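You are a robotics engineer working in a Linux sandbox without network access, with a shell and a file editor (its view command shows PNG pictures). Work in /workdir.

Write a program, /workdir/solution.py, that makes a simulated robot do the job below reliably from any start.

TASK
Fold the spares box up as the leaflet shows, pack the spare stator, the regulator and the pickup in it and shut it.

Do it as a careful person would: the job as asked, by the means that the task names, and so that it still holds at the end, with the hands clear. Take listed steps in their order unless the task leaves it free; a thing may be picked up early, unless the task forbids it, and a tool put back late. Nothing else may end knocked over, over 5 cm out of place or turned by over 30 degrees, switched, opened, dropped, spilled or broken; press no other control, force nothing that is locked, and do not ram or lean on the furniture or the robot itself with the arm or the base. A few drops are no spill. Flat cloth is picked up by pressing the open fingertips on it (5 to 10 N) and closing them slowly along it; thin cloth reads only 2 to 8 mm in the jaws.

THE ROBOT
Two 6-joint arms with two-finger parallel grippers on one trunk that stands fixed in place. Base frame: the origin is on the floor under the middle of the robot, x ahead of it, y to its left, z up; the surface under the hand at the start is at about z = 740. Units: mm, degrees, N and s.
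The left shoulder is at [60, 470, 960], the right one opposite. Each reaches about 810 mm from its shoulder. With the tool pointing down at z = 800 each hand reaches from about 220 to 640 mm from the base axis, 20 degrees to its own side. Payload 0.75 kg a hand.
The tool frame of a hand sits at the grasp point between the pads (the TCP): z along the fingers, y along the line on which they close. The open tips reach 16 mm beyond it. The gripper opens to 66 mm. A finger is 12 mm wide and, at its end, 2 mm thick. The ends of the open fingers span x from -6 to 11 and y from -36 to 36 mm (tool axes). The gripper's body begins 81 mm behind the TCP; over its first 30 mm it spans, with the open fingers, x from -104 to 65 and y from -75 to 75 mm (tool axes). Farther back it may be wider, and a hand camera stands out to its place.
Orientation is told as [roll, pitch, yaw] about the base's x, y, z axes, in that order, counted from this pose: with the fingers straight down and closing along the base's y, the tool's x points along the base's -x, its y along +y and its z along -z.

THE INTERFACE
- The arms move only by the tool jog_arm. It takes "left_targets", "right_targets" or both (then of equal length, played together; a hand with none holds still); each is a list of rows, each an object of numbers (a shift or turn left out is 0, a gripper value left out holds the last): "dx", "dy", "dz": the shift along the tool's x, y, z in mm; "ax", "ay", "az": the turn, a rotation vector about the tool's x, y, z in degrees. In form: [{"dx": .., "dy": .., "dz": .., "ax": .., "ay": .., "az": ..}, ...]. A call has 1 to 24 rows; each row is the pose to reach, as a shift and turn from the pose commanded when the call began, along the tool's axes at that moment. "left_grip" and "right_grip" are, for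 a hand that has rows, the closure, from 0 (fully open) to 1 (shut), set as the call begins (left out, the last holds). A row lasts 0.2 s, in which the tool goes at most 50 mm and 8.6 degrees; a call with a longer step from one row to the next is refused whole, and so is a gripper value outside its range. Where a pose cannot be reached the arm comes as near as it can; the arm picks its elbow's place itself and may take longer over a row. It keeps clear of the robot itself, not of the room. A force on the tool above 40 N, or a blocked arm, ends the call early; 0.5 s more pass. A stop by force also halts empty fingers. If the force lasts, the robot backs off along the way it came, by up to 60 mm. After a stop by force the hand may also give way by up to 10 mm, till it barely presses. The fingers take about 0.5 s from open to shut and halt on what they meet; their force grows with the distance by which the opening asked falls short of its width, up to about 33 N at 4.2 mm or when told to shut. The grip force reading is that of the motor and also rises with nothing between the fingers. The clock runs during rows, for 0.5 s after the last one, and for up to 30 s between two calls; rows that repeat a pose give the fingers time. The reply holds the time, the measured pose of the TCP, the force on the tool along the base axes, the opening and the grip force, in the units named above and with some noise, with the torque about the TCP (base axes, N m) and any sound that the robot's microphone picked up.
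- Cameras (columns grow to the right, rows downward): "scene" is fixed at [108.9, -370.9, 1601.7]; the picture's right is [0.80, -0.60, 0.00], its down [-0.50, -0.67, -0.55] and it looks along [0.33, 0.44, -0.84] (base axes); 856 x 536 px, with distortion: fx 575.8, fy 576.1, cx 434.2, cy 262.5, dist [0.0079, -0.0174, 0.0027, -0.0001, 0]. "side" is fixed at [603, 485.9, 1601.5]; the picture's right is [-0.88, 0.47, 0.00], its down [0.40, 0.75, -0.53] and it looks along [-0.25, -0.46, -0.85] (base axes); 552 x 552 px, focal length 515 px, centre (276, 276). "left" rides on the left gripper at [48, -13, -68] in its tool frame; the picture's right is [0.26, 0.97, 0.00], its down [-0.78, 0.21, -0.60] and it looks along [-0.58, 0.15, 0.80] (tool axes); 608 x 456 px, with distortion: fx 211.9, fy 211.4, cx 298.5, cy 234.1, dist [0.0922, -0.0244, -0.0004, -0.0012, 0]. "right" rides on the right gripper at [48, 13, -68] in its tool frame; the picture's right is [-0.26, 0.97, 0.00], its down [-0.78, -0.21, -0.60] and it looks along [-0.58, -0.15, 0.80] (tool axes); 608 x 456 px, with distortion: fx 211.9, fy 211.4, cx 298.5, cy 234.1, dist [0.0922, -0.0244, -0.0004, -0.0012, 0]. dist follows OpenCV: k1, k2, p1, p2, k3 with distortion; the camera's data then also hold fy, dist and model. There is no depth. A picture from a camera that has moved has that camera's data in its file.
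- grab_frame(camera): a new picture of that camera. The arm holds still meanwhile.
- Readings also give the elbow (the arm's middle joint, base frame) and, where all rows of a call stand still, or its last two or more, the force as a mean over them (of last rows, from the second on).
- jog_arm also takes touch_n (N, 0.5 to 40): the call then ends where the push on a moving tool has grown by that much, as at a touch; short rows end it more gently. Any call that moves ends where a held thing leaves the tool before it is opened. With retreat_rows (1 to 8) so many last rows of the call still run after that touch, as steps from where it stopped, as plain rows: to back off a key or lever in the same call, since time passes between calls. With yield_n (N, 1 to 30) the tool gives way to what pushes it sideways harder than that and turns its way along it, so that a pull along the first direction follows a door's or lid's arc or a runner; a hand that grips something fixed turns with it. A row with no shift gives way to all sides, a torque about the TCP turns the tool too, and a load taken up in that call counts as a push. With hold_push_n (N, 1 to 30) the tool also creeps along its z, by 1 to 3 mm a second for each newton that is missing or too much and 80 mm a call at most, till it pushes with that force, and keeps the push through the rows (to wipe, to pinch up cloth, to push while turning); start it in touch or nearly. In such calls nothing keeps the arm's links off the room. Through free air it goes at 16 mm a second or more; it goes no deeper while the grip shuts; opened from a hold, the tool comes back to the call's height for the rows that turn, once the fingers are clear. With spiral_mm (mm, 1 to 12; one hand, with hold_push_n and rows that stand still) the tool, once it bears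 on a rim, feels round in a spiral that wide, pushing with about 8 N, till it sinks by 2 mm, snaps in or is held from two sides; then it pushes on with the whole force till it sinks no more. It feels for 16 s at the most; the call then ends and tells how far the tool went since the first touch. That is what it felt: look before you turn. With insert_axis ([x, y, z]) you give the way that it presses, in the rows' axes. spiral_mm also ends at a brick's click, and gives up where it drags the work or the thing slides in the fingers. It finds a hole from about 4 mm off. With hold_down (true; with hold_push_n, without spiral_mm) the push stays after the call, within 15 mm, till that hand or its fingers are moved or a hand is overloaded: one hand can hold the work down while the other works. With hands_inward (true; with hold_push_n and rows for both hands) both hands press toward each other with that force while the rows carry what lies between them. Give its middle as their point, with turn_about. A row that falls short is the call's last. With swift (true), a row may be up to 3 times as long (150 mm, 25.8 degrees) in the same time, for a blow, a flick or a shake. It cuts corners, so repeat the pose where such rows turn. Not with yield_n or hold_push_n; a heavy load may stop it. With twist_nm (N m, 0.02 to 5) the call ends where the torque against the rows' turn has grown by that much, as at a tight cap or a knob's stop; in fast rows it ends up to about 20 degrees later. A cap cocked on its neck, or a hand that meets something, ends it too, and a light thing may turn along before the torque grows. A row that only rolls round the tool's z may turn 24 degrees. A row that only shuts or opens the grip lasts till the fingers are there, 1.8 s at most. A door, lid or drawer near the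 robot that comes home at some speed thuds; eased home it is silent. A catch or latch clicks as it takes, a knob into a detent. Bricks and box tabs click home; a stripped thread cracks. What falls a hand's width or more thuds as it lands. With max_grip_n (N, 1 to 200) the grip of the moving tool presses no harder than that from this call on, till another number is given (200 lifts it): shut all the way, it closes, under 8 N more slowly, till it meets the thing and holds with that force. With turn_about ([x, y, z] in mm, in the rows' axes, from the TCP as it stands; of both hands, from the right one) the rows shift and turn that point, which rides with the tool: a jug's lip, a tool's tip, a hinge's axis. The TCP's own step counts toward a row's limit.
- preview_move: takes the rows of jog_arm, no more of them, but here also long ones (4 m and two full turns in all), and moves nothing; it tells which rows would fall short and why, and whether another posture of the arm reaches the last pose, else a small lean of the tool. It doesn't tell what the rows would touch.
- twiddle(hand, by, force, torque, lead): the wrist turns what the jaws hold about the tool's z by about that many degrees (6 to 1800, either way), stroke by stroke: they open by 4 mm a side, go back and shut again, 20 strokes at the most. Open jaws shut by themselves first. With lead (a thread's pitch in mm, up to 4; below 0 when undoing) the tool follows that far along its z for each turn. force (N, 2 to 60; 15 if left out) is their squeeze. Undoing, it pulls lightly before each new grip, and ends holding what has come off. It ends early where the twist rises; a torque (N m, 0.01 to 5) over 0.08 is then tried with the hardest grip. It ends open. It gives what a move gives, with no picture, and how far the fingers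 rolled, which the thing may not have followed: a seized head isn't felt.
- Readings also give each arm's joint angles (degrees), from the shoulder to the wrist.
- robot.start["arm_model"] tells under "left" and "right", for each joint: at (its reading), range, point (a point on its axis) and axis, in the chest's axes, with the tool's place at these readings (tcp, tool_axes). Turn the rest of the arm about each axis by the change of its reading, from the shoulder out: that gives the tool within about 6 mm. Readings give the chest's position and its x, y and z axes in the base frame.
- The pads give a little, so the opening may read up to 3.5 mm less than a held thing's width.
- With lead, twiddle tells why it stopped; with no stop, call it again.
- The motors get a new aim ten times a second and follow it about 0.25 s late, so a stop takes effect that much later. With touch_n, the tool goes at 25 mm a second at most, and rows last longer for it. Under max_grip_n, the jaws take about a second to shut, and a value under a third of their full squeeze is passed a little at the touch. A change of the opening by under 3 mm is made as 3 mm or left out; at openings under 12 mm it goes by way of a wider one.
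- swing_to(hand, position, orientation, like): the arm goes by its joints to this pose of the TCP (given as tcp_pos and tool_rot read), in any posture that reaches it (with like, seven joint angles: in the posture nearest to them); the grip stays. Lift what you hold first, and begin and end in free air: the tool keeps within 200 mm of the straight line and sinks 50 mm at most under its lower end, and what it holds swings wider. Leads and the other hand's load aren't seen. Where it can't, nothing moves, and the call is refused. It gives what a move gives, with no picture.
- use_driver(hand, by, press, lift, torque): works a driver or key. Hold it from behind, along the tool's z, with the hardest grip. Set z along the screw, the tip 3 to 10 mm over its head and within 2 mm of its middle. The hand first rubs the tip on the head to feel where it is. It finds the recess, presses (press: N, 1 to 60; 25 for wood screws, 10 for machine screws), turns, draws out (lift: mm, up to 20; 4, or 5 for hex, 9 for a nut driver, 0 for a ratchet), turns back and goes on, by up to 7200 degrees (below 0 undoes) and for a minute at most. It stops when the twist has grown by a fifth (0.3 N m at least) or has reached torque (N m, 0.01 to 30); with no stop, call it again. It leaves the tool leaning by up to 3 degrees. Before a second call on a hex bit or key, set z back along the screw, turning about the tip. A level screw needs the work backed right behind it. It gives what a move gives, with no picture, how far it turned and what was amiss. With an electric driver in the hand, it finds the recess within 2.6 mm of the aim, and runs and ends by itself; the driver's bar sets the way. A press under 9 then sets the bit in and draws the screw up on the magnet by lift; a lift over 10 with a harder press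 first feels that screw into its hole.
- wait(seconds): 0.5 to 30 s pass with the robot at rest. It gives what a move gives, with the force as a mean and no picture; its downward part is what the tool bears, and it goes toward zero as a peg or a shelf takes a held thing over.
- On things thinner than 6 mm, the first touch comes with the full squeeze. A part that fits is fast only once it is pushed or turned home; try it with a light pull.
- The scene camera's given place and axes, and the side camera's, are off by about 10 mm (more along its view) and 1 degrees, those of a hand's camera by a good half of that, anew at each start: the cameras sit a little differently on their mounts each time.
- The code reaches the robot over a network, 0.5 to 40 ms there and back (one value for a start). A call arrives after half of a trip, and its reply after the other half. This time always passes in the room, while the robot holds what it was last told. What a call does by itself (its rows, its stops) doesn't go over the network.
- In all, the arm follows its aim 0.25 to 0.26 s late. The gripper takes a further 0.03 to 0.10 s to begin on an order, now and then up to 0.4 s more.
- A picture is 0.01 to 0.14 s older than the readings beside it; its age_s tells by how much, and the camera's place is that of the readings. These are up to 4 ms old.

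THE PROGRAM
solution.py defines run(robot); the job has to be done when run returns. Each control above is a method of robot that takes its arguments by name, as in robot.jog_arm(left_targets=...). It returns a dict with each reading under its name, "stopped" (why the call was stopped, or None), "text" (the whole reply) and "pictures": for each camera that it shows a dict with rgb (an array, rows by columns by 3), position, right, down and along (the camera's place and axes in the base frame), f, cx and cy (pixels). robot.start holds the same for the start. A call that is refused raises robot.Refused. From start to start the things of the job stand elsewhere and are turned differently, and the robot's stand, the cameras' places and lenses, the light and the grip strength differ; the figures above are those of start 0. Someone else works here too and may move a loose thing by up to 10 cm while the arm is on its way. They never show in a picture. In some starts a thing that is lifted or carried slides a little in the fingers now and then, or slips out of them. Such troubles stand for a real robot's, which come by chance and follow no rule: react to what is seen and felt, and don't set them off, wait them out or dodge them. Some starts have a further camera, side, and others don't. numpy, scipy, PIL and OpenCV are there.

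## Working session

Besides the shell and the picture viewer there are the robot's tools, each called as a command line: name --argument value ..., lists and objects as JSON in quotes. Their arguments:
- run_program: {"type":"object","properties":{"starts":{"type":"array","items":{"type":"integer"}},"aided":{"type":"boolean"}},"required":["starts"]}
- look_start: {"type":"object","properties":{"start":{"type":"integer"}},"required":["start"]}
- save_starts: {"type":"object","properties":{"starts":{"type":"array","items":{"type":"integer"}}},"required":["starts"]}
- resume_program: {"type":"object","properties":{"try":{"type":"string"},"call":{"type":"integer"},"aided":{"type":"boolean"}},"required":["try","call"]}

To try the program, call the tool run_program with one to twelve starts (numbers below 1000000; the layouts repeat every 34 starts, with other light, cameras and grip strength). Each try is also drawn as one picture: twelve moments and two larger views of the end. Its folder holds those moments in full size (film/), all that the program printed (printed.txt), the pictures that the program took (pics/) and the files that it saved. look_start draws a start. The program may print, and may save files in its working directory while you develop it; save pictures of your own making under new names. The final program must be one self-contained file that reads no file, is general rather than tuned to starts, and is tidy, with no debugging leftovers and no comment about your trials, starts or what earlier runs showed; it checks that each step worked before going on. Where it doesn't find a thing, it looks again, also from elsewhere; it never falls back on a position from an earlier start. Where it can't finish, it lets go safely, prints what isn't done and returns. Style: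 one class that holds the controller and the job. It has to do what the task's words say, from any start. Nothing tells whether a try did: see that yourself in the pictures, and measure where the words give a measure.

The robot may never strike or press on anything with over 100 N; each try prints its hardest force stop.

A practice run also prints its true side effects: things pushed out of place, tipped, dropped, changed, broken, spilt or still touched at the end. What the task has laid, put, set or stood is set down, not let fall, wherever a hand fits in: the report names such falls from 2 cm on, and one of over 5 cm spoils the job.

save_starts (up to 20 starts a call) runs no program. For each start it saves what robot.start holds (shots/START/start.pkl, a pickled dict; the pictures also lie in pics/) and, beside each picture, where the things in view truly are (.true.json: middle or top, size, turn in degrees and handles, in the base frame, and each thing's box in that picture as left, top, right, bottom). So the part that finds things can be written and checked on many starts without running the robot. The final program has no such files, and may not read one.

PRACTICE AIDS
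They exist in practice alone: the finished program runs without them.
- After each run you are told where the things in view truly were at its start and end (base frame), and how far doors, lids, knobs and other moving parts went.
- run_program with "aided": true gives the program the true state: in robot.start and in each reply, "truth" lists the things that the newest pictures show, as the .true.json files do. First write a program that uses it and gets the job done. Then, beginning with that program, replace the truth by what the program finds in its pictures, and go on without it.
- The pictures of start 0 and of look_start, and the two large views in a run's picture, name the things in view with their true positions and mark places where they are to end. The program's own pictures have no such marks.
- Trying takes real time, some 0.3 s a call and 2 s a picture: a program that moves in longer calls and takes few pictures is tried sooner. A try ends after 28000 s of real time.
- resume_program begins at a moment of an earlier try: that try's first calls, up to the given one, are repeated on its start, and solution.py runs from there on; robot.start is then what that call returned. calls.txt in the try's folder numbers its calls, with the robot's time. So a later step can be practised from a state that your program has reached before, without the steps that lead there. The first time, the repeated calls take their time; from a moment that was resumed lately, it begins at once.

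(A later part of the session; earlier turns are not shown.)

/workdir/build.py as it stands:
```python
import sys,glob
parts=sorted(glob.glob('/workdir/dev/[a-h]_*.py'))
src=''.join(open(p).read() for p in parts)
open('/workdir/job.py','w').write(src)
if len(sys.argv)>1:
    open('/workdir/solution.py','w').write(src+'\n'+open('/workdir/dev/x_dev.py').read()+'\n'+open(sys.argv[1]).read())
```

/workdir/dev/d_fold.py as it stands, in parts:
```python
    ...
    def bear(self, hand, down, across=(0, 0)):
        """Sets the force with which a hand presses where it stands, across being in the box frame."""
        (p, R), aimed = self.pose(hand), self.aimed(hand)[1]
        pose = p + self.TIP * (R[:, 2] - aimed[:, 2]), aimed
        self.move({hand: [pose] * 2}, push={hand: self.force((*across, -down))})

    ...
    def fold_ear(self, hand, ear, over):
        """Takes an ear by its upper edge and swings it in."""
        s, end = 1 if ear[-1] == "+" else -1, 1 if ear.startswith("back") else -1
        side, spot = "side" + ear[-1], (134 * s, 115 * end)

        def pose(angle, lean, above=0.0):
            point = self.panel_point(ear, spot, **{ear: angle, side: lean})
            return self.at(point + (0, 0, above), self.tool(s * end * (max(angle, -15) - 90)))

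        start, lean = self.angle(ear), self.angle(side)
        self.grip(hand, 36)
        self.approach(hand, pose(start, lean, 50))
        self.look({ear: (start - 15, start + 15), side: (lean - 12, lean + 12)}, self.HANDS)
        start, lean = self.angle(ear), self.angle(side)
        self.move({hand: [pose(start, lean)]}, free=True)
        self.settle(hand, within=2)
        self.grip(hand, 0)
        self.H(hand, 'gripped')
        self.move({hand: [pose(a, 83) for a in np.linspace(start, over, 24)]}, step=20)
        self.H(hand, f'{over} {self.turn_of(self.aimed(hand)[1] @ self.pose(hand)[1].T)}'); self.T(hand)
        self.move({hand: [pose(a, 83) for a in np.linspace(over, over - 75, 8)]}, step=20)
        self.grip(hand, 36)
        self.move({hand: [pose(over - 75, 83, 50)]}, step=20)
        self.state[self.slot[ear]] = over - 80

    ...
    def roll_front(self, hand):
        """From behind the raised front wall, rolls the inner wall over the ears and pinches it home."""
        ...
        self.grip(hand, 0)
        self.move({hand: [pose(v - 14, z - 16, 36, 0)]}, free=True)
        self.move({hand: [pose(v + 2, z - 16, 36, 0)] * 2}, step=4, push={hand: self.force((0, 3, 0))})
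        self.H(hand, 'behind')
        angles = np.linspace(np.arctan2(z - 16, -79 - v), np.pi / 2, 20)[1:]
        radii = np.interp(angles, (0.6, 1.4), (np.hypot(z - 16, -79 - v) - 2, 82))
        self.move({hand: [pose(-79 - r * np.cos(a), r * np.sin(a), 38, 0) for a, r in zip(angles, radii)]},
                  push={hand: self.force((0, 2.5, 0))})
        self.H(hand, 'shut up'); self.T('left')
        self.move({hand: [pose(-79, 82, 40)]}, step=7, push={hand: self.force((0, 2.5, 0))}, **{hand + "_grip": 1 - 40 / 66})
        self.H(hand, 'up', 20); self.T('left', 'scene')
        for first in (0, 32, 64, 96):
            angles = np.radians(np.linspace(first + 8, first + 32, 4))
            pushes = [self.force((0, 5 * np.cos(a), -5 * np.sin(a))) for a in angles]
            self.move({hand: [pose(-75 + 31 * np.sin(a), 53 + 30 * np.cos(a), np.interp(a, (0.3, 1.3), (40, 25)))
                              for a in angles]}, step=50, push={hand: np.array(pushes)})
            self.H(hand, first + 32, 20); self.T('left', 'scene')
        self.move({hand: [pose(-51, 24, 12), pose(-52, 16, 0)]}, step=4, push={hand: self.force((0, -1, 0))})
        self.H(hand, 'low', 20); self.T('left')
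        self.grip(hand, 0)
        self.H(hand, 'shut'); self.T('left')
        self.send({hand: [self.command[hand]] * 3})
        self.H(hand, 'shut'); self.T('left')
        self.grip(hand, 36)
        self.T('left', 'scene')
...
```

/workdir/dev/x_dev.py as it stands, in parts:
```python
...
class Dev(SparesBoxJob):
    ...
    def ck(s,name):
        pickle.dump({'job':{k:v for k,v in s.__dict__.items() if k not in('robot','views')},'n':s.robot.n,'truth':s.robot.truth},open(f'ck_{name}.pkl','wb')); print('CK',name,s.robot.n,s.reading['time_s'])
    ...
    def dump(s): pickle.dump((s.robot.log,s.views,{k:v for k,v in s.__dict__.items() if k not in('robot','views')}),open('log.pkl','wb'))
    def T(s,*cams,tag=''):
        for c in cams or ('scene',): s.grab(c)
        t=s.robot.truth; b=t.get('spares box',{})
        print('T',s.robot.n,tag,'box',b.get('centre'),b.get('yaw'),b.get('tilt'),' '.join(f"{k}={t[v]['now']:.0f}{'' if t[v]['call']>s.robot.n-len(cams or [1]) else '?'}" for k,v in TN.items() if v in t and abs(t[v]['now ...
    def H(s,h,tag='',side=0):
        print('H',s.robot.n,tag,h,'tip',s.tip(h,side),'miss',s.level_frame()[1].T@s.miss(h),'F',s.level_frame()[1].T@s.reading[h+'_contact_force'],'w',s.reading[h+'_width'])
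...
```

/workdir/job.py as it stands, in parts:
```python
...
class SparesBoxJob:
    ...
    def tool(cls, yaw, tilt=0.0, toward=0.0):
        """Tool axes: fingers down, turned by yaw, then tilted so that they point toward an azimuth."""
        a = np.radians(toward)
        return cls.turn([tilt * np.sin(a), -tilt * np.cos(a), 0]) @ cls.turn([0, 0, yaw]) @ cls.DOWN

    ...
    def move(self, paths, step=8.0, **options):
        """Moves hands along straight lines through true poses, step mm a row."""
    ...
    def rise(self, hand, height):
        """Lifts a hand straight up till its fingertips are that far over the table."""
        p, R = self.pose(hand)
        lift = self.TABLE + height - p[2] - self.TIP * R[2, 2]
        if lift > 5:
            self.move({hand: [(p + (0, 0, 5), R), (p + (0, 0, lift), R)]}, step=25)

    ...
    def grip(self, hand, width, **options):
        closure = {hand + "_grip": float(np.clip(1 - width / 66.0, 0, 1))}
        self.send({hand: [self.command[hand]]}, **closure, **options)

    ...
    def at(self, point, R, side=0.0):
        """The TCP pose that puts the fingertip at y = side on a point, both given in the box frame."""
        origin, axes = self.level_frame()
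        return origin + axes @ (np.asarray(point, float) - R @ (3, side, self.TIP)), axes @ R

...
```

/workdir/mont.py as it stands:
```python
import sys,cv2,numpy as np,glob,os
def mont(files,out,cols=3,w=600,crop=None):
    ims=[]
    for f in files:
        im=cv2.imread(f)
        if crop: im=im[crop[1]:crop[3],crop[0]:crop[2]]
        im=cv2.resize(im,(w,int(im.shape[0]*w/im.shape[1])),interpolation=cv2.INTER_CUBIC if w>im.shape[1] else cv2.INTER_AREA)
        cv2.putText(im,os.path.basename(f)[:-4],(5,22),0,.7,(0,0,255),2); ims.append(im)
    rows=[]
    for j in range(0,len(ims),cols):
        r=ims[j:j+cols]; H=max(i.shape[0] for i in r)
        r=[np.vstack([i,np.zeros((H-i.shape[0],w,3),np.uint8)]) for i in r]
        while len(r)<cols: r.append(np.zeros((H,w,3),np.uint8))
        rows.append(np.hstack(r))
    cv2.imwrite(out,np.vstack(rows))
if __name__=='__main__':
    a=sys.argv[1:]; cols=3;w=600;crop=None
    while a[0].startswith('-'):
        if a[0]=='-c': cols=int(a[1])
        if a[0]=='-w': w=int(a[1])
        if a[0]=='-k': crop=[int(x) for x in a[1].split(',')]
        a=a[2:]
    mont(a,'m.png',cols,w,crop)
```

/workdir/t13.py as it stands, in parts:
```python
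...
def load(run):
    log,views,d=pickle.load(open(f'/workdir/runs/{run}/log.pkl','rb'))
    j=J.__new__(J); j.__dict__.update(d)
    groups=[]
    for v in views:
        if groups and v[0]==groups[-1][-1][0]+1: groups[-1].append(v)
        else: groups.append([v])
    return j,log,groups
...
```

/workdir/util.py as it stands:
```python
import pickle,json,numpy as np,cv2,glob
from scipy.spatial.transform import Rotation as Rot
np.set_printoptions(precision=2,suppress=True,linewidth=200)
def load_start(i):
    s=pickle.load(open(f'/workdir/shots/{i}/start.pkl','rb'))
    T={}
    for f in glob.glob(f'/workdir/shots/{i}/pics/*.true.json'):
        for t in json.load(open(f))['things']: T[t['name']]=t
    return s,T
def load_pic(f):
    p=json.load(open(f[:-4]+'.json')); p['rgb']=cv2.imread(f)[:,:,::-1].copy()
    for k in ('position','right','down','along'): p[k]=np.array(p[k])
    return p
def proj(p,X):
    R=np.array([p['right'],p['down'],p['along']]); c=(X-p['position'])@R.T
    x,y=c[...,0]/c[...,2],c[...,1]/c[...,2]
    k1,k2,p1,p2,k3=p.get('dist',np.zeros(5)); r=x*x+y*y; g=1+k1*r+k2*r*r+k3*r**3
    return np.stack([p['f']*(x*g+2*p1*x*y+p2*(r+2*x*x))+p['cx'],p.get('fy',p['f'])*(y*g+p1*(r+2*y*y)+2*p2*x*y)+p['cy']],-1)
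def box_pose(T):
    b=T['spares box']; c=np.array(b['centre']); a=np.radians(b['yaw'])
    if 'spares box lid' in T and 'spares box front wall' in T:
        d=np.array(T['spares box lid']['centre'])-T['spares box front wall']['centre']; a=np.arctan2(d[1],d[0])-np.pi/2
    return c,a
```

resume_program --try "029_start5" --call 367 --aided true

```text
start 5: the program ran to its end; ended at 506 s after 37 calls; force stops 0; side effects: kit box is still touched; picture: runs/031_start5/film.png
truly, at the start (base frame, mm): spares box middle [319.0, 71.0, 741.0], turned 8.0 degrees; spare stator middle [540.0, -284.0, 753.0], turned 108.0 degrees; spares box inside top [318.0, 73.0, 743.0], turned 8.0 degrees; regulator middle [420.0, -217.0, 751.0], turned -24.0 degrees; pickup middle [379.0, -342.0, 750.0], turned 74.0 degrees; spares box inner wall middle [340.0, -87.0, 741.0], turned to -0.0 degrees (shut 90.0, open 0.0); spares box front wall middle [332.0, -31.0, 741.0], turned to -0.0 degrees (shut 90.0, open 0.0); spares box wall top middle [336.0, -59.0, 741.0], turned to -0.0 degrees (shut 90.0, open 0.0); spares box left front ear middle [211.0, -47.0, 741.0], turned to -0.0 degrees (shut 90.0, open 0.0); spares box left side middle [198.0, 55.0, 741.0], turned to -0.0 degrees (shut 90.0, open 0.0); spares box back wall middle [305.0, 172.0, 741.0], turned to -0.0 degrees (shut 90.0, open 0.0); spares box right front ear middle [453.0, -15.0, 741.0], turned to -0.0 degrees (shut 90.0, open 0.0); spares box right side middle [440.0, 87.0, 741.0], turned to 0.0 degrees (shut 90.0, open 0.0); spares box left back ear middle [184.0, 156.0, 741.0], turned to 0.0 degrees (shut 90.0, open 0.0); spares box right back ear middle [426.0, 188.0, 741.0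], turned to 0.0 degrees (shut 90.0, open 0.0); spares box lid middle [292.0, 268.0, 741.0], turned to 0.0 degrees (shut 90.0, open 0.0)
truly, at the end (base frame, mm): spares box middle [342.0, 24.0, 741.0], turned 4.0 degrees; spare stator middle [540.0, -284.0, 753.0], turned 108.0 degrees; spares box inside top [342.0, 26.0, 743.0], turned 4.0 degrees; regulator middle [420.0, -217.0, 751.0], turned -24.0 degrees; pickup middle [379.0, -342.0, 750.0], turned 74.0 degrees; spares box inner wall middle [348.0, -64.0, 804.0], turned to 32.9 degrees (shut 90.0, open 0.0); spares box back wall middle [335.0, 127.0, 741.0], turned to 0.1 degrees (shut 90.0, open 0.0); spares box right back ear middle [406.0, 103.0, 768.0], turned to 88.8 degrees (shut 90.0, open 0.0); spares box wall top middle [349.0, -84.0, 784.0], turned to 54.8 degrees (shut 90.0, open 0.0); spares box left back ear middle [268.0, 93.0, 769.0], turned to 89.3 degrees (shut 90.0, open 0.0); spares box front wall middle [348.0, -68.0, 761.0], turned to 50.1 degrees (shut 90.0, open 0.0); spares box right front ear middle [415.0, -45.0, 768.0], turned to 87.2 degrees (shut 90.0, open 0.0); spares box left front ear middle [278.0, -55.0, 769.0], turned to 86.4 degrees (shut 90.0, open 0.0); spares box right side middle [439.0, 31.0, 767.0], turned to 88.4 degrees (shut 90.0, open 0.0); spares box left side middle [244.0, 18.0, 767.0], turned to 86.4 degrees (shut 90.0, open 0.0); spares box lid middle [329.0, 223.0, 742.0], turned to -0.1 degrees (shut 90.0, open 0.0)
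truly, parts that move: spares box inner wall turns from 90 (shut) to 0 (open) degrees: -0 at the start, -0 to 65.4 on the way, 32.9 at the end; spares box front wall turns from 90 (shut) to 0 (open) degrees: -0 at the start, -0 to 90.6 on the way, 50.1 at the end; spares box wall top turns from 90 (shut) to 0 (open) degrees: -0 at the start, -0 to 97.6 on the way, 54.8 at the end; spares box left front ear turns from 90 (shut) to 0 (open) degrees: -0 at the start, -0 to 93.9 on the way, 86.4 at the end; spares box left side turns from 90 (shut) to 0 (open) degrees: -0 at the start, -0 to 90.2 on the way, 86.4 at the end; spares box back wall turns from 90 (shut) to 0 (open) degrees: -0 at the start, -0 to 0.2 on the way, 0.1 at the end; spares box right front ear turns from 90 (shut) to 0 (open) degrees: -0 at the start, -0 to 90.8 on the way, 87.2 at the end; spares box right side turns from 90 (shut) to 0 (open) degrees: 0 at the start, 0 to 90.2 on the way, 88.4 at the end
H 373 behind right tip [  -2.4 -174.2   20.2] miss [ 2.3 -1.   0.1] F [-4.1 -6.6  3.6] w 0.0
H 374 shut up right tip [ -3.2 -74.9  84.1] miss [ 3.2 -4.1 -2.1] F [-3.3 -4.7  2.1] w 0.0
T 375  box [343.0, 25.0, 741.0] 4.0 0 side-=86 side+=88 front ear-=88 front ear+=89 back ear-=89 back ear+=89 front=81 top=22 inner=6 wing-=1?
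H 376 up right tip [ -2.5 -74.3  83.8] miss [ 2.6 -4.8 -1.7] F [-0.1 -0.5  1.8] w 39.8
T 378  box [343.0, 25.0, 741.0] 4.0 0 side-=86 side+=88 front ear-=89 front ear+=89 back ear-=89 back ear+=89 front=84 top=19 inner=4 wing-=1?
H 379 32 right tip [ -6.5 -53.9  78.5] miss [ 6.6 -4.9  0.1] F [-3.  -5.9  4.7] w 39.8
T 381  box [343.0, 25.0, 741.0] 4.0 0 side-=86 side+=88 front ear-=91 front ear+=90 back ear-=89 back ear+=89 front=91 top=32 inner=10 wing-=1?
H 382 64 right tip [ -6.5 -43.3  64.2] miss [ 6.3 -3.9  2. ] F [-2.7 -1.7  5.3] w 40.3
T 384  box [343.0, 25.0, 741.0] 4.0 0 side-=86 side+=88 front ear-=94 front ear+=91 back ear-=89 back ear+=89 front=90 top=62 inner=12 wing-=1?
H 385 96 right tip [ -6.6 -44.4  45.3] miss [6.4 0.3 4.4] F [0.4 0.2 7.4] w 40.6
T 387  box [343.0, 25.0, 741.0] 4.0 0 side-=90 side+=90 front ear-=91 front ear+=90 back ear-=89 back ear+=89 front=88 top=97 inner=12 wing-=1?
H 388 128 right tip [ -5.9 -50.8  30.7] miss [5.5 0.3 3.5] F [-2.8  2.6  7.4] w 41.1
T 390  box [343.0, 25.0, 741.0] 4.0 0 side-=90 side+=90 front ear-=90 front ear+=90 back ear-=89 back ear+=89 front=88 top=98 inner=45 wing-=1?
H 391 low right tip [  0.3 -46.9  20.6] miss [-0.4 -5.  -4.3] F [-2.7 -0.7  5.5] w 40.5
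T 392  box [343.0, 25.0, 741.0] 4.0 0 side-=90 side+=90 front ear-=90 front ear+=90 back ear-=89 back ear+=89 front=88 top=98 inner=51 wing-=1?
H 393 shut right tip [ -1.4 -66.5  18.4] miss [ 1.3 -5.5 -2.4] F [-1.8  0.3  2.4] w 21.0
T 394  box [342.0, 24.0, 741.0] 4.0 0 side-=90 side+=90 front ear-=90 front ear+=90 back ear-=89 back ear+=89 front=89 top=95 inner=65 wing-=1?
H 395 shut right tip [ -1.5 -66.5  18.4] miss [ 1.4 -5.5 -2.4] F [-2.  -0.3  2.2] w 21.0
T 396  box [342.0, 24.0, 741.0] 4.0 0 side-=90 side+=90 front ear-=90 front ear+=90 back ear-=89 back ear+=89 front=89 top=95 inner=65 wing-=1?
T 399  box [342.0, 24.0, 741.0] 4.0 0 side-=90 side+=90 front ear-=90 front ear+=90 back ear-=89 back ear+=89 front=88 top=94 inner=57 wing-=1?
L 404 480 0.59 [345.5  22.7   3.2] [342.0, 24.0] 4.0 front=52/50.1 top=22/54.8 inner=68/32.9 side+=88/88.4 side-=86/86.4
CK front 404 505.3
```

```bash
cd /workdir && python3 - <<'E'
import pickle
log,views,d=pickle.load(open('runs/031_start5/log.pkl','rb'))
for n,name,kw,r,cmd in log:
    if 390<n<399: print(n,name,r.get('right_width'),r.get('right_grasp_force'),r.get('right_tool_rot'),r.get('right_torque'),[k for k in r if 'sound' in k or 'mic' in k])
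print(list(r))
E
ls runs/031_start5/pics | grep png | tail -12; P=runs/031_start5/pics; python3 mont.py -c 2 -w 900 $(ls $P/*left.png | tail -5 | head -4)
```

```text
391 jog_arm 40.5 1.0 [1.4, -1.9, 6.3] [0.19, 0.04, 0.04] []
392 grab_frame None None None None []
393 jog_arm 21.0 22.3 [1.0, -2.0, 6.4] [0.28, 0.05, 0.05] []
394 grab_frame None None None None []
395 jog_arm 21.0 22.3 [1.0, -1.9, 6.4] [0.41, 0.01, 0.07] []
396 grab_frame None None None None []
397 jog_arm 36.2 0.5 [0.9, -2.0, 6.3] [0.04, 0.09, 0.05] []
398 grab_frame None None None None []
['stopped', 'taken']
436_scene.png
438_left.png
439_scene.png
441_left.png
443_left.png
445_left.png
447_left.png
448_scene.png
450_left.png
451_right.png
452_scene.png
453_side.png
```

View /workdir/m.png

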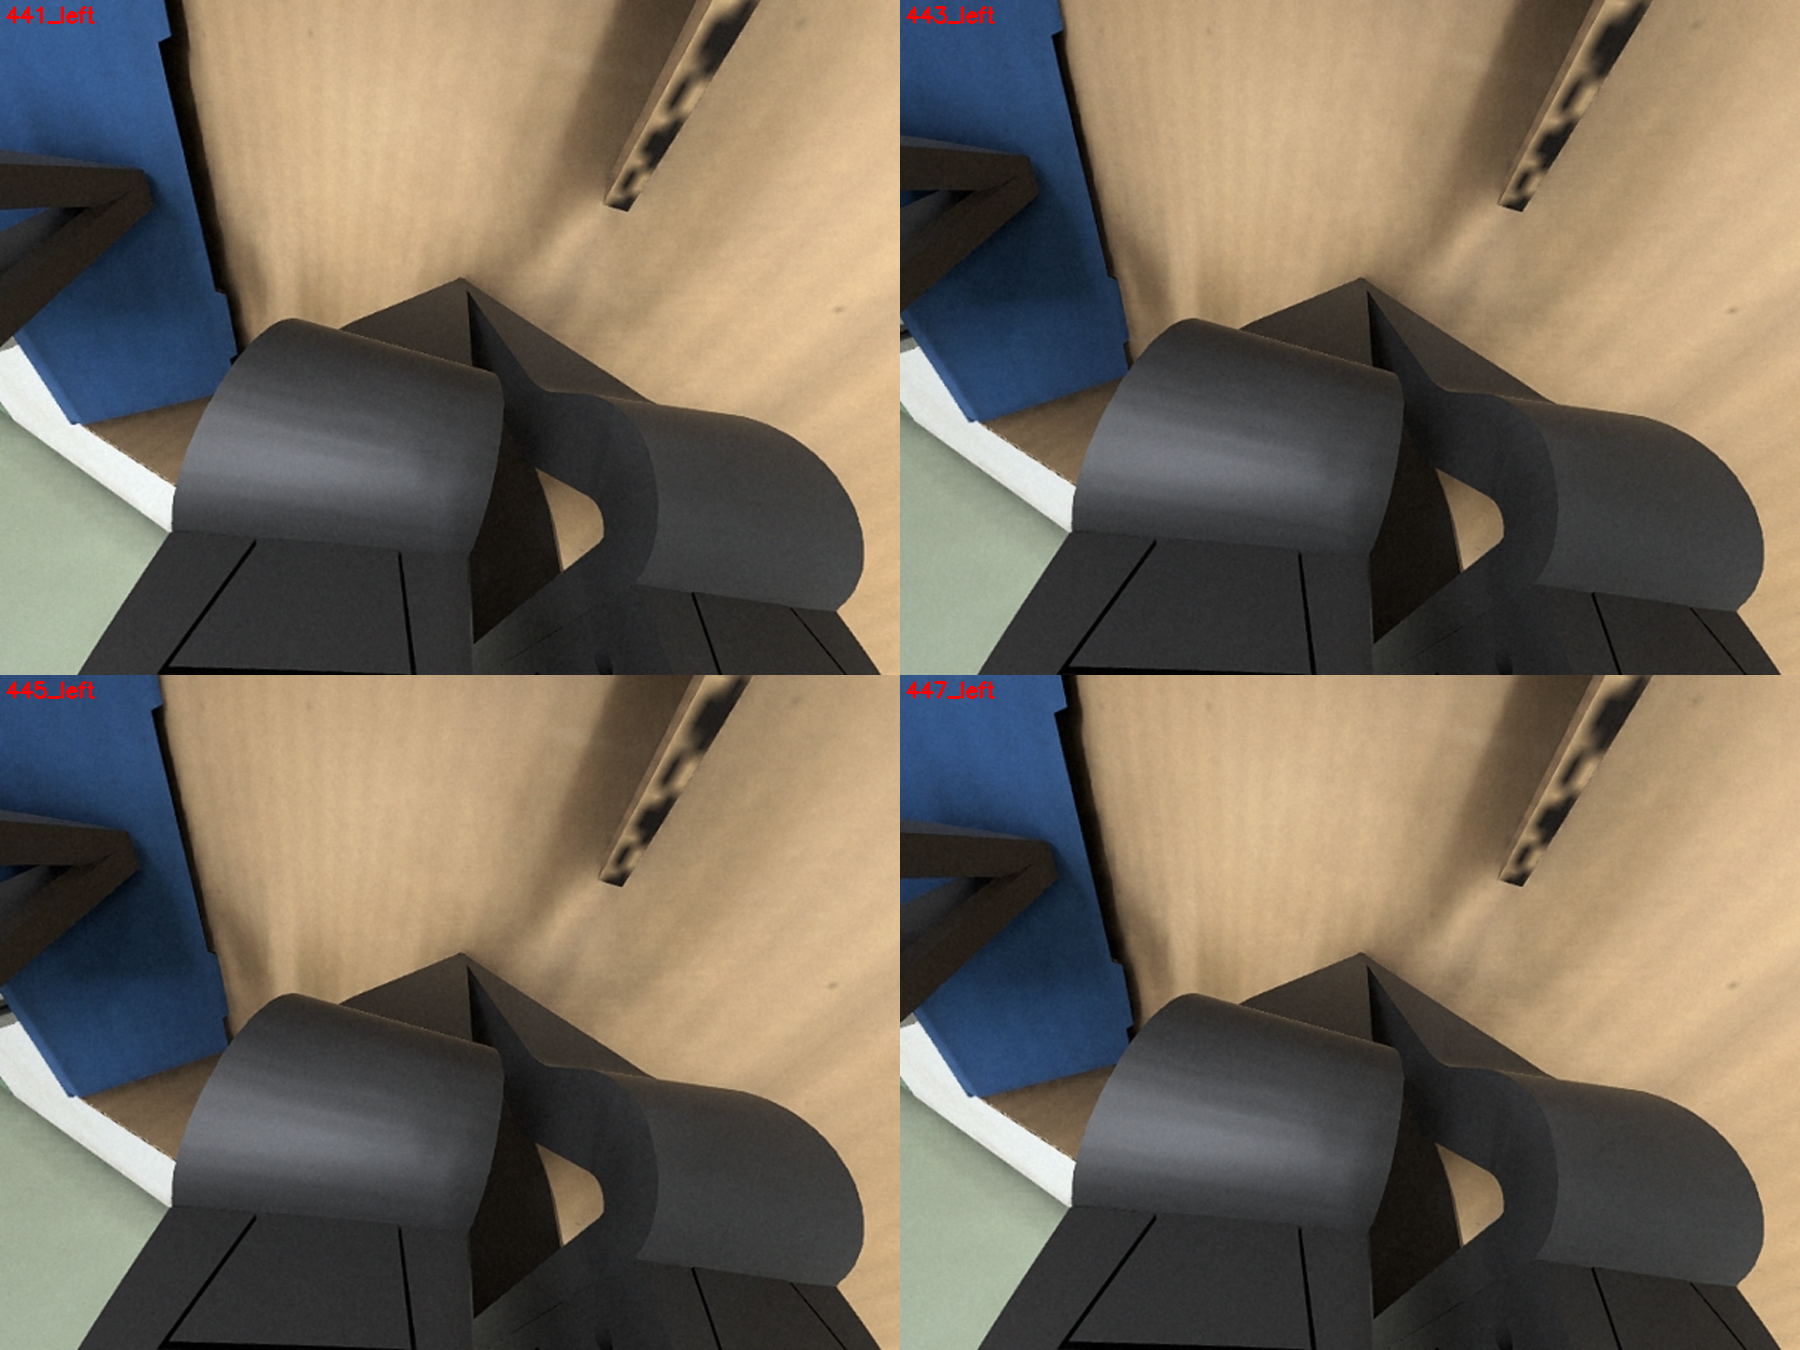

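```bash
cd /workdir && python3 - <<'E'
p='dev/d_fold.py'; s=open(p).read()
a=s.index("        self.grip(hand, 0)\n        self.H(hand, 'shut'); self.T('left')")
s=s[:a]
s=s.replace("self.H(hand, first + 32, 20); self.T('left', 'scene')","self.H(hand, first + 32, 20)").replace("self.H(hand, 'up', 20); self.T('left', 'scene')","").replace("self.H(hand, 'shut up'); self.T('left')","")
open(p,'w').write(s)
E
cat > dev/e8.py <<'E'
def run(robot):
    j=Dev(robot,'/workdir/runs/029_start5/ck_ajar.pkl')
    try:
        j.bear('left',14,(0,-2))
        j.state[j.slot['front ear-']]=86
        j.roll_front('right'); j.ck('low')
        h='right'
        j.grip(h,0); j.H(h,'shut'); j.T('left')
        for tilt in (8,16,4,-4,8,16,0,16,0):
            j.move({h:[j.at((0,-69,18),j.tool(0,tilt,90))]*2},step=4); j.H(h,tilt); j.T('left')
            if j.reading['right_width']<12: break
        j.grip(h,36); j.T('left'); j.rise(h,90); j.T('left'); j.ck('front')
    finally: j.dump()
E
python3 build.py dev/e8.py
```

```text
(no output)
```

resume_program --try "029_start5" --call 367 --aided true

```text
start 5: the program ran to its end; ended at 507 s after 26 calls; force stops 0; side effects: kit box is still touched; picture: runs/032_start5/film.png
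truly, at the start (base frame, mm): spares box middle [319.0, 71.0, 741.0], turned 8.0 degrees; spare stator middle [540.0, -284.0, 753.0], turned 108.0 degrees; spares box inside top [318.0, 73.0, 743.0], turned 8.0 degrees; regulator middle [420.0, -217.0, 751.0], turned -24.0 degrees; pickup middle [379.0, -342.0, 750.0], turned 74.0 degrees; spares box inner wall middle [340.0, -87.0, 741.0], turned to -0.0 degrees (shut 90.0, open 0.0); spares box front wall middle [332.0, -31.0, 741.0], turned to -0.0 degrees (shut 90.0, open 0.0); spares box wall top middle [336.0, -59.0, 741.0], turned to -0.0 degrees (shut 90.0, open 0.0); spares box left front ear middle [211.0, -47.0, 741.0], turned to -0.0 degrees (shut 90.0, open 0.0); spares box left side middle [198.0, 55.0, 741.0], turned to -0.0 degrees (shut 90.0, open 0.0); spares box back wall middle [305.0, 172.0, 741.0], turned to -0.0 degrees (shut 90.0, open 0.0); spares box right front ear middle [453.0, -15.0, 741.0], turned to -0.0 degrees (shut 90.0, open 0.0); spares box right side middle [440.0, 87.0, 741.0], turned to 0.0 degrees (shut 90.0, open 0.0); spares box left back ear middle [184.0, 156.0, 741.0], turned to 0.0 degrees (shut 90.0, open 0.0); spares box right back ear middle [426.0, 188.0, 741.0], turned to 0.0 degrees (shut 90.0, open 0.0); spares box lid middle [292.0, 268.0, 741.0], turned to 0.0 degrees (shut 90.0, open 0.0)
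truly, at the end (base frame, mm): spares box middle [343.0, 25.0, 741.0], turned 4.0 degrees; spare stator middle [540.0, -284.0, 753.0], turned 108.0 degrees; spares box inside top [343.0, 27.0, 743.0], turned 4.0 degrees; regulator middle [420.0, -217.0, 751.0], turned -24.0 degrees; pickup middle [379.0, -342.0, 750.0], turned 74.0 degrees; spares box back wall middle [335.0, 127.0, 741.0], turned to 0.1 degrees (shut 90.0, open 0.0); spares box wall top middle [349.0, -49.0, 794.0], turned to 70.9 degrees (shut 90.0, open 0.0); spares box right back ear middle [405.0, 104.0, 767.0], turned to 88.8 degrees (shut 90.0, open 0.0); spares box left back ear middle [270.0, 93.0, 767.0], turned to 89.3 degrees (shut 90.0, open 0.0); spares box inner wall middle [348.0, -43.0, 770.0], turned to 103.2 degrees (shut 90.0, open 0.0); spares box front wall middle [349.0, -52.0, 767.0], turned to 89.4 degrees (shut 90.0, open 0.0); spares box left front ear middle [281.0, -53.0, 767.0], turned to 89.6 degrees (shut 90.0, open 0.0); spares box right front ear middle [416.0, -43.0, 767.0], turned to 89.6 degrees (shut 90.0, open 0.0); spares box right side middle [439.0, 32.0, 767.0], turned to 90.0 degrees (shut 90.0, open 0.0); spares box left side middle [247.0, 18.0, 767.0], turned to 89.8 degrees (shut 90.0, open 0.0); spares box lid middle [328.0, 224.0, 742.0], turned to -0.1 degrees (shut 90.0, open 0.0)
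truly, parts that move: spares box inner wall turns from 90 (shut) to 0 (open) degrees: -0 at the start, -0 to 103.4 on the way, 103.2 at the end; spares box front wall turns from 90 (shut) to 0 (open) degrees: -0 at the start, -0 to 90.6 on the way, 89.4 at the end; spares box wall top turns from 90 (shut) to 0 (open) degrees: -0 at the start, -0 to 97.5 on the way, 70.9 at the end; spares box left front ear turns from 90 (shut) to 0 (open) degrees: -0 at the start, -0 to 93.7 on the way, 89.6 at the end; spares box left side turns from 90 (shut) to 0 (open) degrees: -0 at the start, -0 to 90.2 on the way, 89.8 at the end; spares box back wall turns from 90 (shut) to 0 (open) degrees: -0 at the start, -0 to 0.2 on the way, 0.1 at the end; spares box right front ear turns from 90 (shut) to 0 (open) degrees: -0 at the start, -0 to 90.6 on the way, 89.6 at the end; spares box right side turns from 90 (shut) to 0 (open) degrees: 0 at the start, 0 to 90.1 on the way, 90 at the end
H 373 behind right tip [  -1.4 -173.5   21.1] miss [ 1.3 -1.7 -0.8] F [-4.3 -7.3  3.7] w 0.0
H 376 32 right tip [ -6.5 -52.8  78.9] miss [ 6.5 -5.9 -0.3] F [-3.1 -6.3  4. ] w 39.8
H 377 64 right tip [ -6.6 -42.8  65.1] miss [ 6.6 -4.4  1.1] F [-2.6 -2.4  5.4] w 40.3
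H 378 96 right tip [ -6.6 -43.8  45.1] miss [ 6.3 -0.3  4.5] F [0.4 1.5 6.4] w 40.8
H 379 128 right tip [ -6.3 -50.4  31.2] miss [ 5.8 -0.1  3.1] F [-2.2  3.6  7.8] w 41.1
H 380 low right tip [ -0.7 -46.8  20.8] miss [ 0.5 -5.2 -4.5] F [-1.5 -0.8  5.4] w 40.5
T 381  box [343.0, 26.0, 741.0] 4.0 0 side-=90 side+=90 front ear-=90 front ear+=90 back ear-=89 back ear+=89 front=88 top=98 inner=50 wing-=1?
CK low 381 499.5
H 382 shut right tip [ -1.6 -66.1  18.7] miss [ 1.5 -5.9 -2.8] F [-1.4 -0.8  2.9] w 21.0
T 383  box [343.0, 25.0, 741.0] 4.0 0 side-=90 side+=90 front ear-=90 front ear+=90 back ear-=89 back ear+=89 front=89 top=96 inner=64 wing-=1?
H 384 8 right tip [ -1.4 -68.5  19.7] miss [ 1.3 -0.5 -1.7] F [1.4 1.5 1.3] w 15.5
T 385  box [343.0, 25.0, 741.0] 4.0 0 side-=90 side+=90 front ear-=90 front ear+=90 back ear-=89 back ear+=89 front=89 top=79 inner=89 wing-=1?
H 386 16 right tip [ -1.1 -69.   20.3] miss [ 1.1 -0.  -2.3] F [1.7 1.4 2.6] w 14.1
T 387  box [343.0, 25.0, 741.0] 4.0 0 side-=90 side+=90 front ear-=90 front ear+=90 back ear-=89 back ear+=89 front=89 top=70 inner=103 wing-=1?
H 388 4 right tip [ -1.1 -69.8  19.3] miss [ 1.   0.9 -1.3] F [-4.2 -7.5  6.5] w 11.8
T 389  box [343.0, 25.0, 741.0] 4.0 0 side-=90 side+=90 front ear-=90 front ear+=90 back ear-=89 back ear+=89 front=89 top=71 inner=103 wing-=1?
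T 391  box [343.0, 25.0, 741.0] 4.0 0 side-=90 side+=90 front ear-=90 front ear+=90 back ear-=89 back ear+=89 front=89 top=71 inner=103 wing-=1?
T 393  box [343.0, 25.0, 741.0] 4.0 0 side-=90 side+=90 front ear-=90 front ear+=90 back ear-=89 back ear+=89 front=89 top=71 inner=103 wing-=1?
CK front 393 507.1
```

```bash
cd /workdir && cat > dev/e12.py <<'E'
def run(robot):
    j=Dev(robot,'/workdir/runs/032_start5/ck_low.pkl')
    try:
        h='right'
        j.grip(h,0); j.H(h,'shut')
        for tilt in (8,14,2,-5,8,-5,8,-5,0):
            j.move({h:[j.at((0,-70,18),j.tool(0,tilt,90))]*2},step=4); j.H(h,tilt); j.T('left')
        j.grip(h,36); j.T('left'); j.rise(h,75); j.T('left'); j.ck('front')
        j.move({h:[j.at((0,-73,70),j.tool(0,0,90))]}); j.grip(h,0)
        for f in (3,8,14,20):
            j.move({h:[j.at((0,-73,55),j.tool(0,0,90))]*2},step=3,push={h:(0,0,-f)}); j.H(h,f); j.T('left')
        j.rise(h,90); j.T('left','right')
    finally: j.dump()
E
python3 build.py dev/e12.py
```

```text
(no output)
```

resume_program --try "032_start5" --call 381 --aided true

```text
start 5: the program ran to its end; ended at 523 s after 36 calls; force stops 0; side effects: kit box is still touched; picture: runs/033_start5/film.png
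truly, at the start (base frame, mm): spares box middle [319.0, 71.0, 741.0], turned 8.0 degrees; spare stator middle [540.0, -284.0, 753.0], turned 108.0 degrees; spares box inside top [318.0, 73.0, 743.0], turned 8.0 degrees; regulator middle [420.0, -217.0, 751.0], turned -24.0 degrees; pickup middle [379.0, -342.0, 750.0], turned 74.0 degrees; spares box inner wall middle [340.0, -87.0, 741.0], turned to -0.0 degrees (shut 90.0, open 0.0); spares box front wall middle [332.0, -31.0, 741.0], turned to -0.0 degrees (shut 90.0, open 0.0); spares box wall top middle [336.0, -59.0, 741.0], turned to -0.0 degrees (shut 90.0, open 0.0); spares box left front ear middle [211.0, -47.0, 741.0], turned to -0.0 degrees (shut 90.0, open 0.0); spares box left side middle [198.0, 55.0, 741.0], turned to -0.0 degrees (shut 90.0, open 0.0); spares box back wall middle [305.0, 172.0, 741.0], turned to -0.0 degrees (shut 90.0, open 0.0); spares box right front ear middle [453.0, -15.0, 741.0], turned to -0.0 degrees (shut 90.0, open 0.0); spares box right side middle [440.0, 87.0, 741.0], turned to 0.0 degrees (shut 90.0, open 0.0); spares box left back ear middle [184.0, 156.0, 741.0], turned to 0.0 degrees (shut 90.0, open 0.0); spares box right back ear middle [426.0, 188.0, 741.0], turned to 0.0 degrees (shut 90.0, open 0.0); spares box lid middle [292.0, 268.0, 741.0], turned to 0.0 degrees (shut 90.0, open 0.0)
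truly, at the end (base frame, mm): spares box middle [343.0, 25.0, 741.0], turned 4.0 degrees; spare stator middle [540.0, -284.0, 753.0], turned 108.0 degrees; spares box inside top [342.0, 27.0, 743.0], turned 4.0 degrees; regulator middle [420.0, -217.0, 751.0], turned -24.0 degrees; pickup middle [379.0, -342.0, 750.0], turned 74.0 degrees; spares box back wall middle [335.0, 127.0, 741.0], turned to 0.1 degrees (shut 90.0, open 0.0); spares box wall top middle [348.0, -48.0, 793.0], turned to 79.9 degrees (shut 90.0, open 0.0); spares box right back ear middle [405.0, 104.0, 767.0], turned to 88.8 degrees (shut 90.0, open 0.0); spares box left back ear middle [269.0, 94.0, 768.0], turned to 89.3 degrees (shut 90.0, open 0.0); spares box inner wall middle [348.0, -44.0, 769.0], turned to 99.2 degrees (shut 90.0, open 0.0); spares box front wall middle [348.0, -51.0, 767.0], turned to 89.5 degrees (shut 90.0, open 0.0); spares box left front ear middle [280.0, -53.0, 768.0], turned to 89.6 degrees (shut 90.0, open 0.0); spares box right front ear middle [415.0, -43.0, 767.0], turned to 89.6 degrees (shut 90.0, open 0.0); spares box right side middle [439.0, 32.0, 767.0], turned to 89.9 degrees (shut 90.0, open 0.0); spares box left side middle [246.0, 18.0, 767.0], turned to 88.8 degrees (shut 90.0, open 0.0); spares box lid middle [328.0, 224.0, 742.0], turned to -0.1 degrees (shut 90.0, open 0.0)
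truly, parts that move: spares box inner wall turns from 90 (shut) to 0 (open) degrees: -0 at the start, -0 to 110 on the way, 99.2 at the end; spares box front wall turns from 90 (shut) to 0 (open) degrees: -0 at the start, -0 to 90.6 on the way, 89.5 at the end; spares box wall top turns from 90 (shut) to 0 (open) degrees: -0 at the start, -0 to 97.5 on the way, 79.9 at the end; spares box left front ear turns from 90 (shut) to 0 (open) degrees: -0 at the start, -0 to 93.7 on the way, 89.6 at the end; spares box left side turns from 90 (shut) to 0 (open) degrees: -0 at the start, -0 to 90.2 on the way, 88.8 at the end; spares box back wall turns from 90 (shut) to 0 (open) degrees: -0 at the start, -0 to 0.2 on the way, 0.1 at the end; spares box right front ear turns from 90 (shut) to 0 (open) degrees: -0 at the start, -0 to 90.6 on the way, 89.6 at the end; spares box right side turns from 90 (shut) to 0 (open) degrees: 0 at the start, 0 to 90.1 on the way, 89.9 at the end
343.0, 25.0, 741.0] 4.0 0 side-=88 side+=90 front ear-=90 front ear+=90 back ear-=89 back ear+=89 front=90 top=70 inner=110 wing-=1?
   ! 393 ['right'] {'hands': 6}
   # 393 ['heard: click, click']
H 393 -5 right tip [ -1.3 -71.5  18.1] miss [ 1.2  1.6 -0.1] F [-2.8 -7.4  4.2] w 9.0
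T 394  box [343.0, 25.0, 741.0] 4.0 0 side-=89 side+=90 front ear-=90 front ear+=90 back ear-=89 back ear+=89 front=90 top=80 inner=101 wing-=1?
H 395 8 right tip [ -0.7 -70.6  17.1] miss [0.7 0.6 0.9] F [ 4.9  6.3 -1.9] w 9.8
T 396  box [343.0, 25.0, 741.0] 4.0 0 side-=89 side+=90 front ear-=90 front ear+=90 back ear-=89 back ear+=89 front=90 top=80 inner=101 wing-=1?
   ! 397 ['right'] {'hands': 6}
H 397 -5 right tip [ -1.8 -71.6  16.6] miss [1.7 1.7 1.4] F [-5.8 -7.1  4. ] w 9.0
T 398  box [343.0, 25.0, 741.0] 4.0 0 side-=89 side+=90 front ear-=90 front ear+=90 back ear-=89 back ear+=89 front=90 top=80 inner=100 wing-=1?
H 399 0 right tip [ -1.7 -71.4  16.2] miss [1.6 1.4 1.9] F [ 3.   4.2 -1.9] w 8.5
T 400  box [343.0, 25.0, 741.0] 4.0 0 side-=89 side+=90 front ear-=90 front ear+=90 back ear-=89 back ear+=89 front=90 top=80 inner=100 wing-=1?
T 402  box [343.0, 25.0, 741.0] 4.0 0 side-=89 side+=90 front ear-=90 front ear+=90 back ear-=89 back ear+=89 front=90 top=80 inner=99 wing-=1?
T 404  box [343.0, 25.0, 741.0] 4.0 0 side-=89 side+=90 front ear-=90 front ear+=90 back ear-=89 back ear+=89 front=90 top=80 inner=99 wing-=1?
CK front 404 515.2
H 407 3 right tip [ -4.4 -76.1  52.2] miss [4.3 3.1 2.9] F [-1.9 -1.4  8.6] w 0.0
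T 408  box [343.0, 25.0, 741.0] 4.0 0 side-=89 side+=90 front ear-=90 front ear+=90 back ear-=89 back ear+=89 front=90 top=80 inner=99 wing-=1?
H 409 8 right tip [ -4.5 -76.   52. ] miss [4.4 3.  3. ] F [-1.8 -1.8 15.2] w 0.0
T 410  box [343.0, 25.0, 741.0] 4.0 0 side-=89 side+=90 front ear-=90 front ear+=90 back ear-=89 back ear+=89 front=90 top=80 inner=99 wing-=1?
H 411 14 right tip [ -4.4 -76.   52. ] miss [4.4 3.  3.1] F [-2.5 -2.5 21.4] w 0.0
T 412  box [343.0, 25.0, 741.0] 4.0 0 side-=89 side+=90 front ear-=90 front ear+=90 back ear-=89 back ear+=89 front=90 top=80 inner=99 wing-=1?
H 413 20 right tip [ -4.4 -75.8  51.8] miss [4.4 2.8 3.3] F [-1.8 -3.5 27.5] w 0.0
T 414  box [343.0, 25.0, 741.0] 4.0 0 side-=89 side+=90 front ear-=90 front ear+=90 back ear-=89 back ear+=89 front=90 top=80 inner=99 wing-=1?
T 417  box [343.0, 25.0, 741.0] 4.0 0 side-=89 side+=90 front ear-=90 front ear+=90 back ear-=89 back ear+=89 front=90 top=80 inner=99 wing-=1?
```

```bash
cd /workdir && head -14 runs/033_start5/printed.txt | sed 's/box \[.*back ear+=89//' | cut -c1-150; cat t14.py | head -40
```

```text
H 382 shut right tip [ -1.6 -66.   18.8] miss [ 1.5 -6.  -2.9] F [-1.9 -0.4  3.2] w 21.0
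H 383 8 right tip [ -1.7 -67.3  20. ] miss [ 1.6 -2.7 -2. ] F [2.  3.2 0.8] w 18.2
T 384   front=89 top=88 inner=75 wing-=1?
H 385 14 right tip [ -1.5 -69.2  20.5] miss [ 1.4 -0.8 -2.5] F [1.2 2.1 1.6] w 14.4
T 386   front=89 top=75 inner=96 wing-=1?
H 387 2 right tip [ -0.9 -69.1  19.9] miss [ 0.8 -0.9 -1.9] F [-4.5 -6.9  5.1] w 13.8
T 388   front=89 top=75 inner=96 wing-=1?
   ! 389 ['right'] {'hands': 5}
H 389 -5 right tip [ -1.2 -68.8  19.3] miss [ 1.1 -1.1 -1.3] F [-3.4 -5.3  3.4] w 14.6
T 390   front=90 top=72 inner=100 wing-=1?
H 391 8 right tip [ -0.7 -70.7  18.7] miss [ 0.7  0.7 -0.7] F [3.  3.3 2. ] w 9.4
T 392   front=90 top=70 inner=110 wing-=1?
   ! 393 ['right'] {'hands': 6}
   # 393 ['heard: click, click']
import numpy as np,util
from job import SparesBoxJob as J
class R: pass
r=R(); r.start=util.load_start(5)[0]; j=J(r)
def at(x,y,yaw=0): j.state[j.slot['box'][[0,1,5]]]=(x,y,yaw)
def m(h,p,R,side=0): 
    q,mg=j.inverse(h,j.at(p,R,side)); return round(mg)
lean=lambda a:j.turn([-a,0,0])
if __name__=='__main__':
  for y in (0,20,40,60):
    for x in (330,345,360,375,400,430,460):
        at(x,y); o=[]
        o.append(('far',m('left',(155,25,0),lean(18)@j.tool(90,7,180),-33),m('right',(-30,5,3),j.tool(90,28,90))))
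        o.append(('near',m('left',(-155,25,0),lean(18)@j.tool(90,7,0),33),m('right',(30,5,3),j.tool(90,28,90))))
        for h,e in (('left',1),('right',-1)):
            for s in (1,-1):
                o.append((h[0]+'+-'[s<0],min(m(h,(s*(96.5+38*np.cos(np.radians(l))-42*np.sin(np.radians(a))),e*(73+42*np.cos(np.radians(a))),37),j.tool(s*e*(a-90))) for a,l in ((0,68),(45,84),(90,84),(135,84),(175,84)))))
        print(x,y,o)
```

```bash
cd /workdir && cat t12.py; python3 - <<'E'
import util,numpy as np
names=set()
for i in range(34):
    s,T=util.load_start(i); names|={k for k in T if not k.startswith('spares box')}
print(names)
E
```

```text
from util import *
import job
class R: pass
ims=[]
xs,ys=np.arange(100,900,2.5),np.arange(-600,700,2.5)
for i in range(34):
    s,T=load_start(i); c,a=box_pose(T)
    r=R(); r.start=s; j=job.SparesBoxJob(r)
    if i==0: print(list(T))
    print(i,c[:2].astype(int),int(np.degrees(a)),*[np.array(T[k]['centre'][:2]).astype(int) if k in T else None for k in ('spare stator','regulator','pickup')])
    v=j.prepare('side',s['pictures']['side']); px=j.table_map(v,xs,ys).astype(np.float32)
    im=cv2.remap(v['rgb'][...,::-1].copy(),px[...,0],px[...,1],cv2.INTER_LINEAR).transpose(1,0,2)[::-1,::-1].copy()
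    for x in (200,400,600): y=int((900-x)/2.5); cv2.line(im,(0,y),(520,y),(0,0,255),1)
    cv2.line(im,(280,0),(280,320),(0,0,255),1); cv2.putText(im,str(i),(5,25),0,.9,(0,0,255),2)
    ims.append(cv2.resize(im,(360,222),interpolation=cv2.INTER_AREA))
ims+=[0*ims[0]]
cv2.imwrite('m.png',np.vstack([np.hstack(ims[k:k+5]) for k in range(0,35,5)]))
{'regulator', 'nozzle cap', 'nozzle', 'spare stator', 'spare tube', 'primer bottle', 'pickup', 'leaflet'}
```

```bash
cd /workdir && python3 t12.py | tr -s ' ' | paste - - ; python3 - <<'E'
import util,numpy as np
for i in range(34):
    s,T=util.load_start(i)
    if 'leaflet' in T: print(i,{k:v for k,v in T['leaflet'].items() if k not in('name','box')})
E
```

```text
['spares box', 'spare stator', 'spares box inside', 'regulator', 'pickup', 'spares box left side', 'spares box left back ear', 'spares box inner wall', 'spares box left front ear', 'spares box back wall', 'spares box front wall', 'spares box wall top', 'spares box left lid wing', 'spares box right side', 'spares box lid', 'spares box right back ear']	0 [370 78] 12 [ 426 -232] [ 302 -238] [ 546 -205]
1 [404 87] 31 [ 602 -245] [ 363 -229] [ 431 -190]	2 [358 72] -13 [ 469 -204] [ 348 -162] [ 269 -272]
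3 [406 130] 34 [ 509 -146] [ 347 -235] [ 326 -104]	4 [413 64] 14 [ 529 -360] [ 338 -348] [ 296 -166]
5 [319 71] 7 [ 540 -284] [ 420 -217] [ 379 -342]	6 [326 153] -12 [ 498 -229] [ 518 -107] [288 -97]
7 [334 145] -14 [537 -98] [ 285 -112] [ 372 -123]	8 [368 165] 14 [ 314 -234] [ 380 -119] [293 -90]
9 [437 87] -5 [ 597 -215] [ 446 -191] [ 283 -268]	10 [402 144] -1 [ 562 -126] [425 -99] [ 337 -192]
11 [296 103] 24 [ 420 -254] [ 300 -158] [ 383 -144]	12 [379 93] -178 [ 504 -405] [ 308 -410] [ 532 -262]
13 [401 110] 34 [ 472 -313] [ 333 -311] [ 303 -138]	14 [341 89] -21 [ 427 -413] [ 297 -277] [ 496 -215]
15 [323 100] 10 [551 -97] [ 356 -341] [ 475 -257]	16 [467 244] 33 [ 524 -177] [514 -57] [ 307 -129]
17 [483 232] 6 [539 -62] [ 327 -107] [362 -26]	18 [335 206] 9 [503 -90] [ 291 -180] [439 3]
19 [354 87] 4 [ 615 -140] [ 344 -241] [ 382 -140]	20 [498 253] 22 [ 562 -245] [ 419 -214] [443 -17]
21 [342 137] 7 [ 545 -172] [ 364 -158] [ 423 -305]	22 [389 154] -4 [ 407 -248] [ 317 -140] [ 508 -217]
23 [430 122] 2 [ 599 -248] [ 348 -217] [ 399 -141]	24 [405 136] 26 [536 -95] [315 -99] [ 334 -261]
25 [373 216] 12 [432 -44] [ 432 -171] [310 -70]	26 [379 133] -2 [ 486 -184] [ 386 -225] [ 379 -114]
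27 [385 11] 20 [ 524 -324] [ 374 -292] [ 486 -209]	28 [417 54] 37 [ 587 -237] [ 433 -309] [ 294 -228]
29 [328 116] 19 [ 325 -299] [ 359 -182] [ 484 -172]	30 [381 -17] 35 [ 502 -373] [ 294 -235] [ 337 -368]
31 [402 1] -8 [ 501 -254] [ 375 -245] [ 308 -364]	32 [305 21] 2 [ 473 -271] [ 317 -230] [ 316 -378]
33 [462 182] -10 [ 611 -157] [451 -85] [326 -34]	
8 {'centre': [690.0, 97.0, 873.0], 'size': [420.0, 193.0, 265.0], 'yaw': -90.0, 'tilt': 0, 'foot_top_z': [740.0, 1005.0]}
11 {'centre': [612.0, 139.0, 873.0], 'size': [420.0, 193.0, 265.0], 'yaw': -87.0, 'tilt': 0, 'foot_top_z': [740.0, 1005.0]}
29 {'centre': [647.0, 120.0, 873.0], 'size': [420.0, 193.0, 265.0], 'yaw': -81.0, 'tilt': 0, 'foot_top_z': [740.0, 1005.0]}
```

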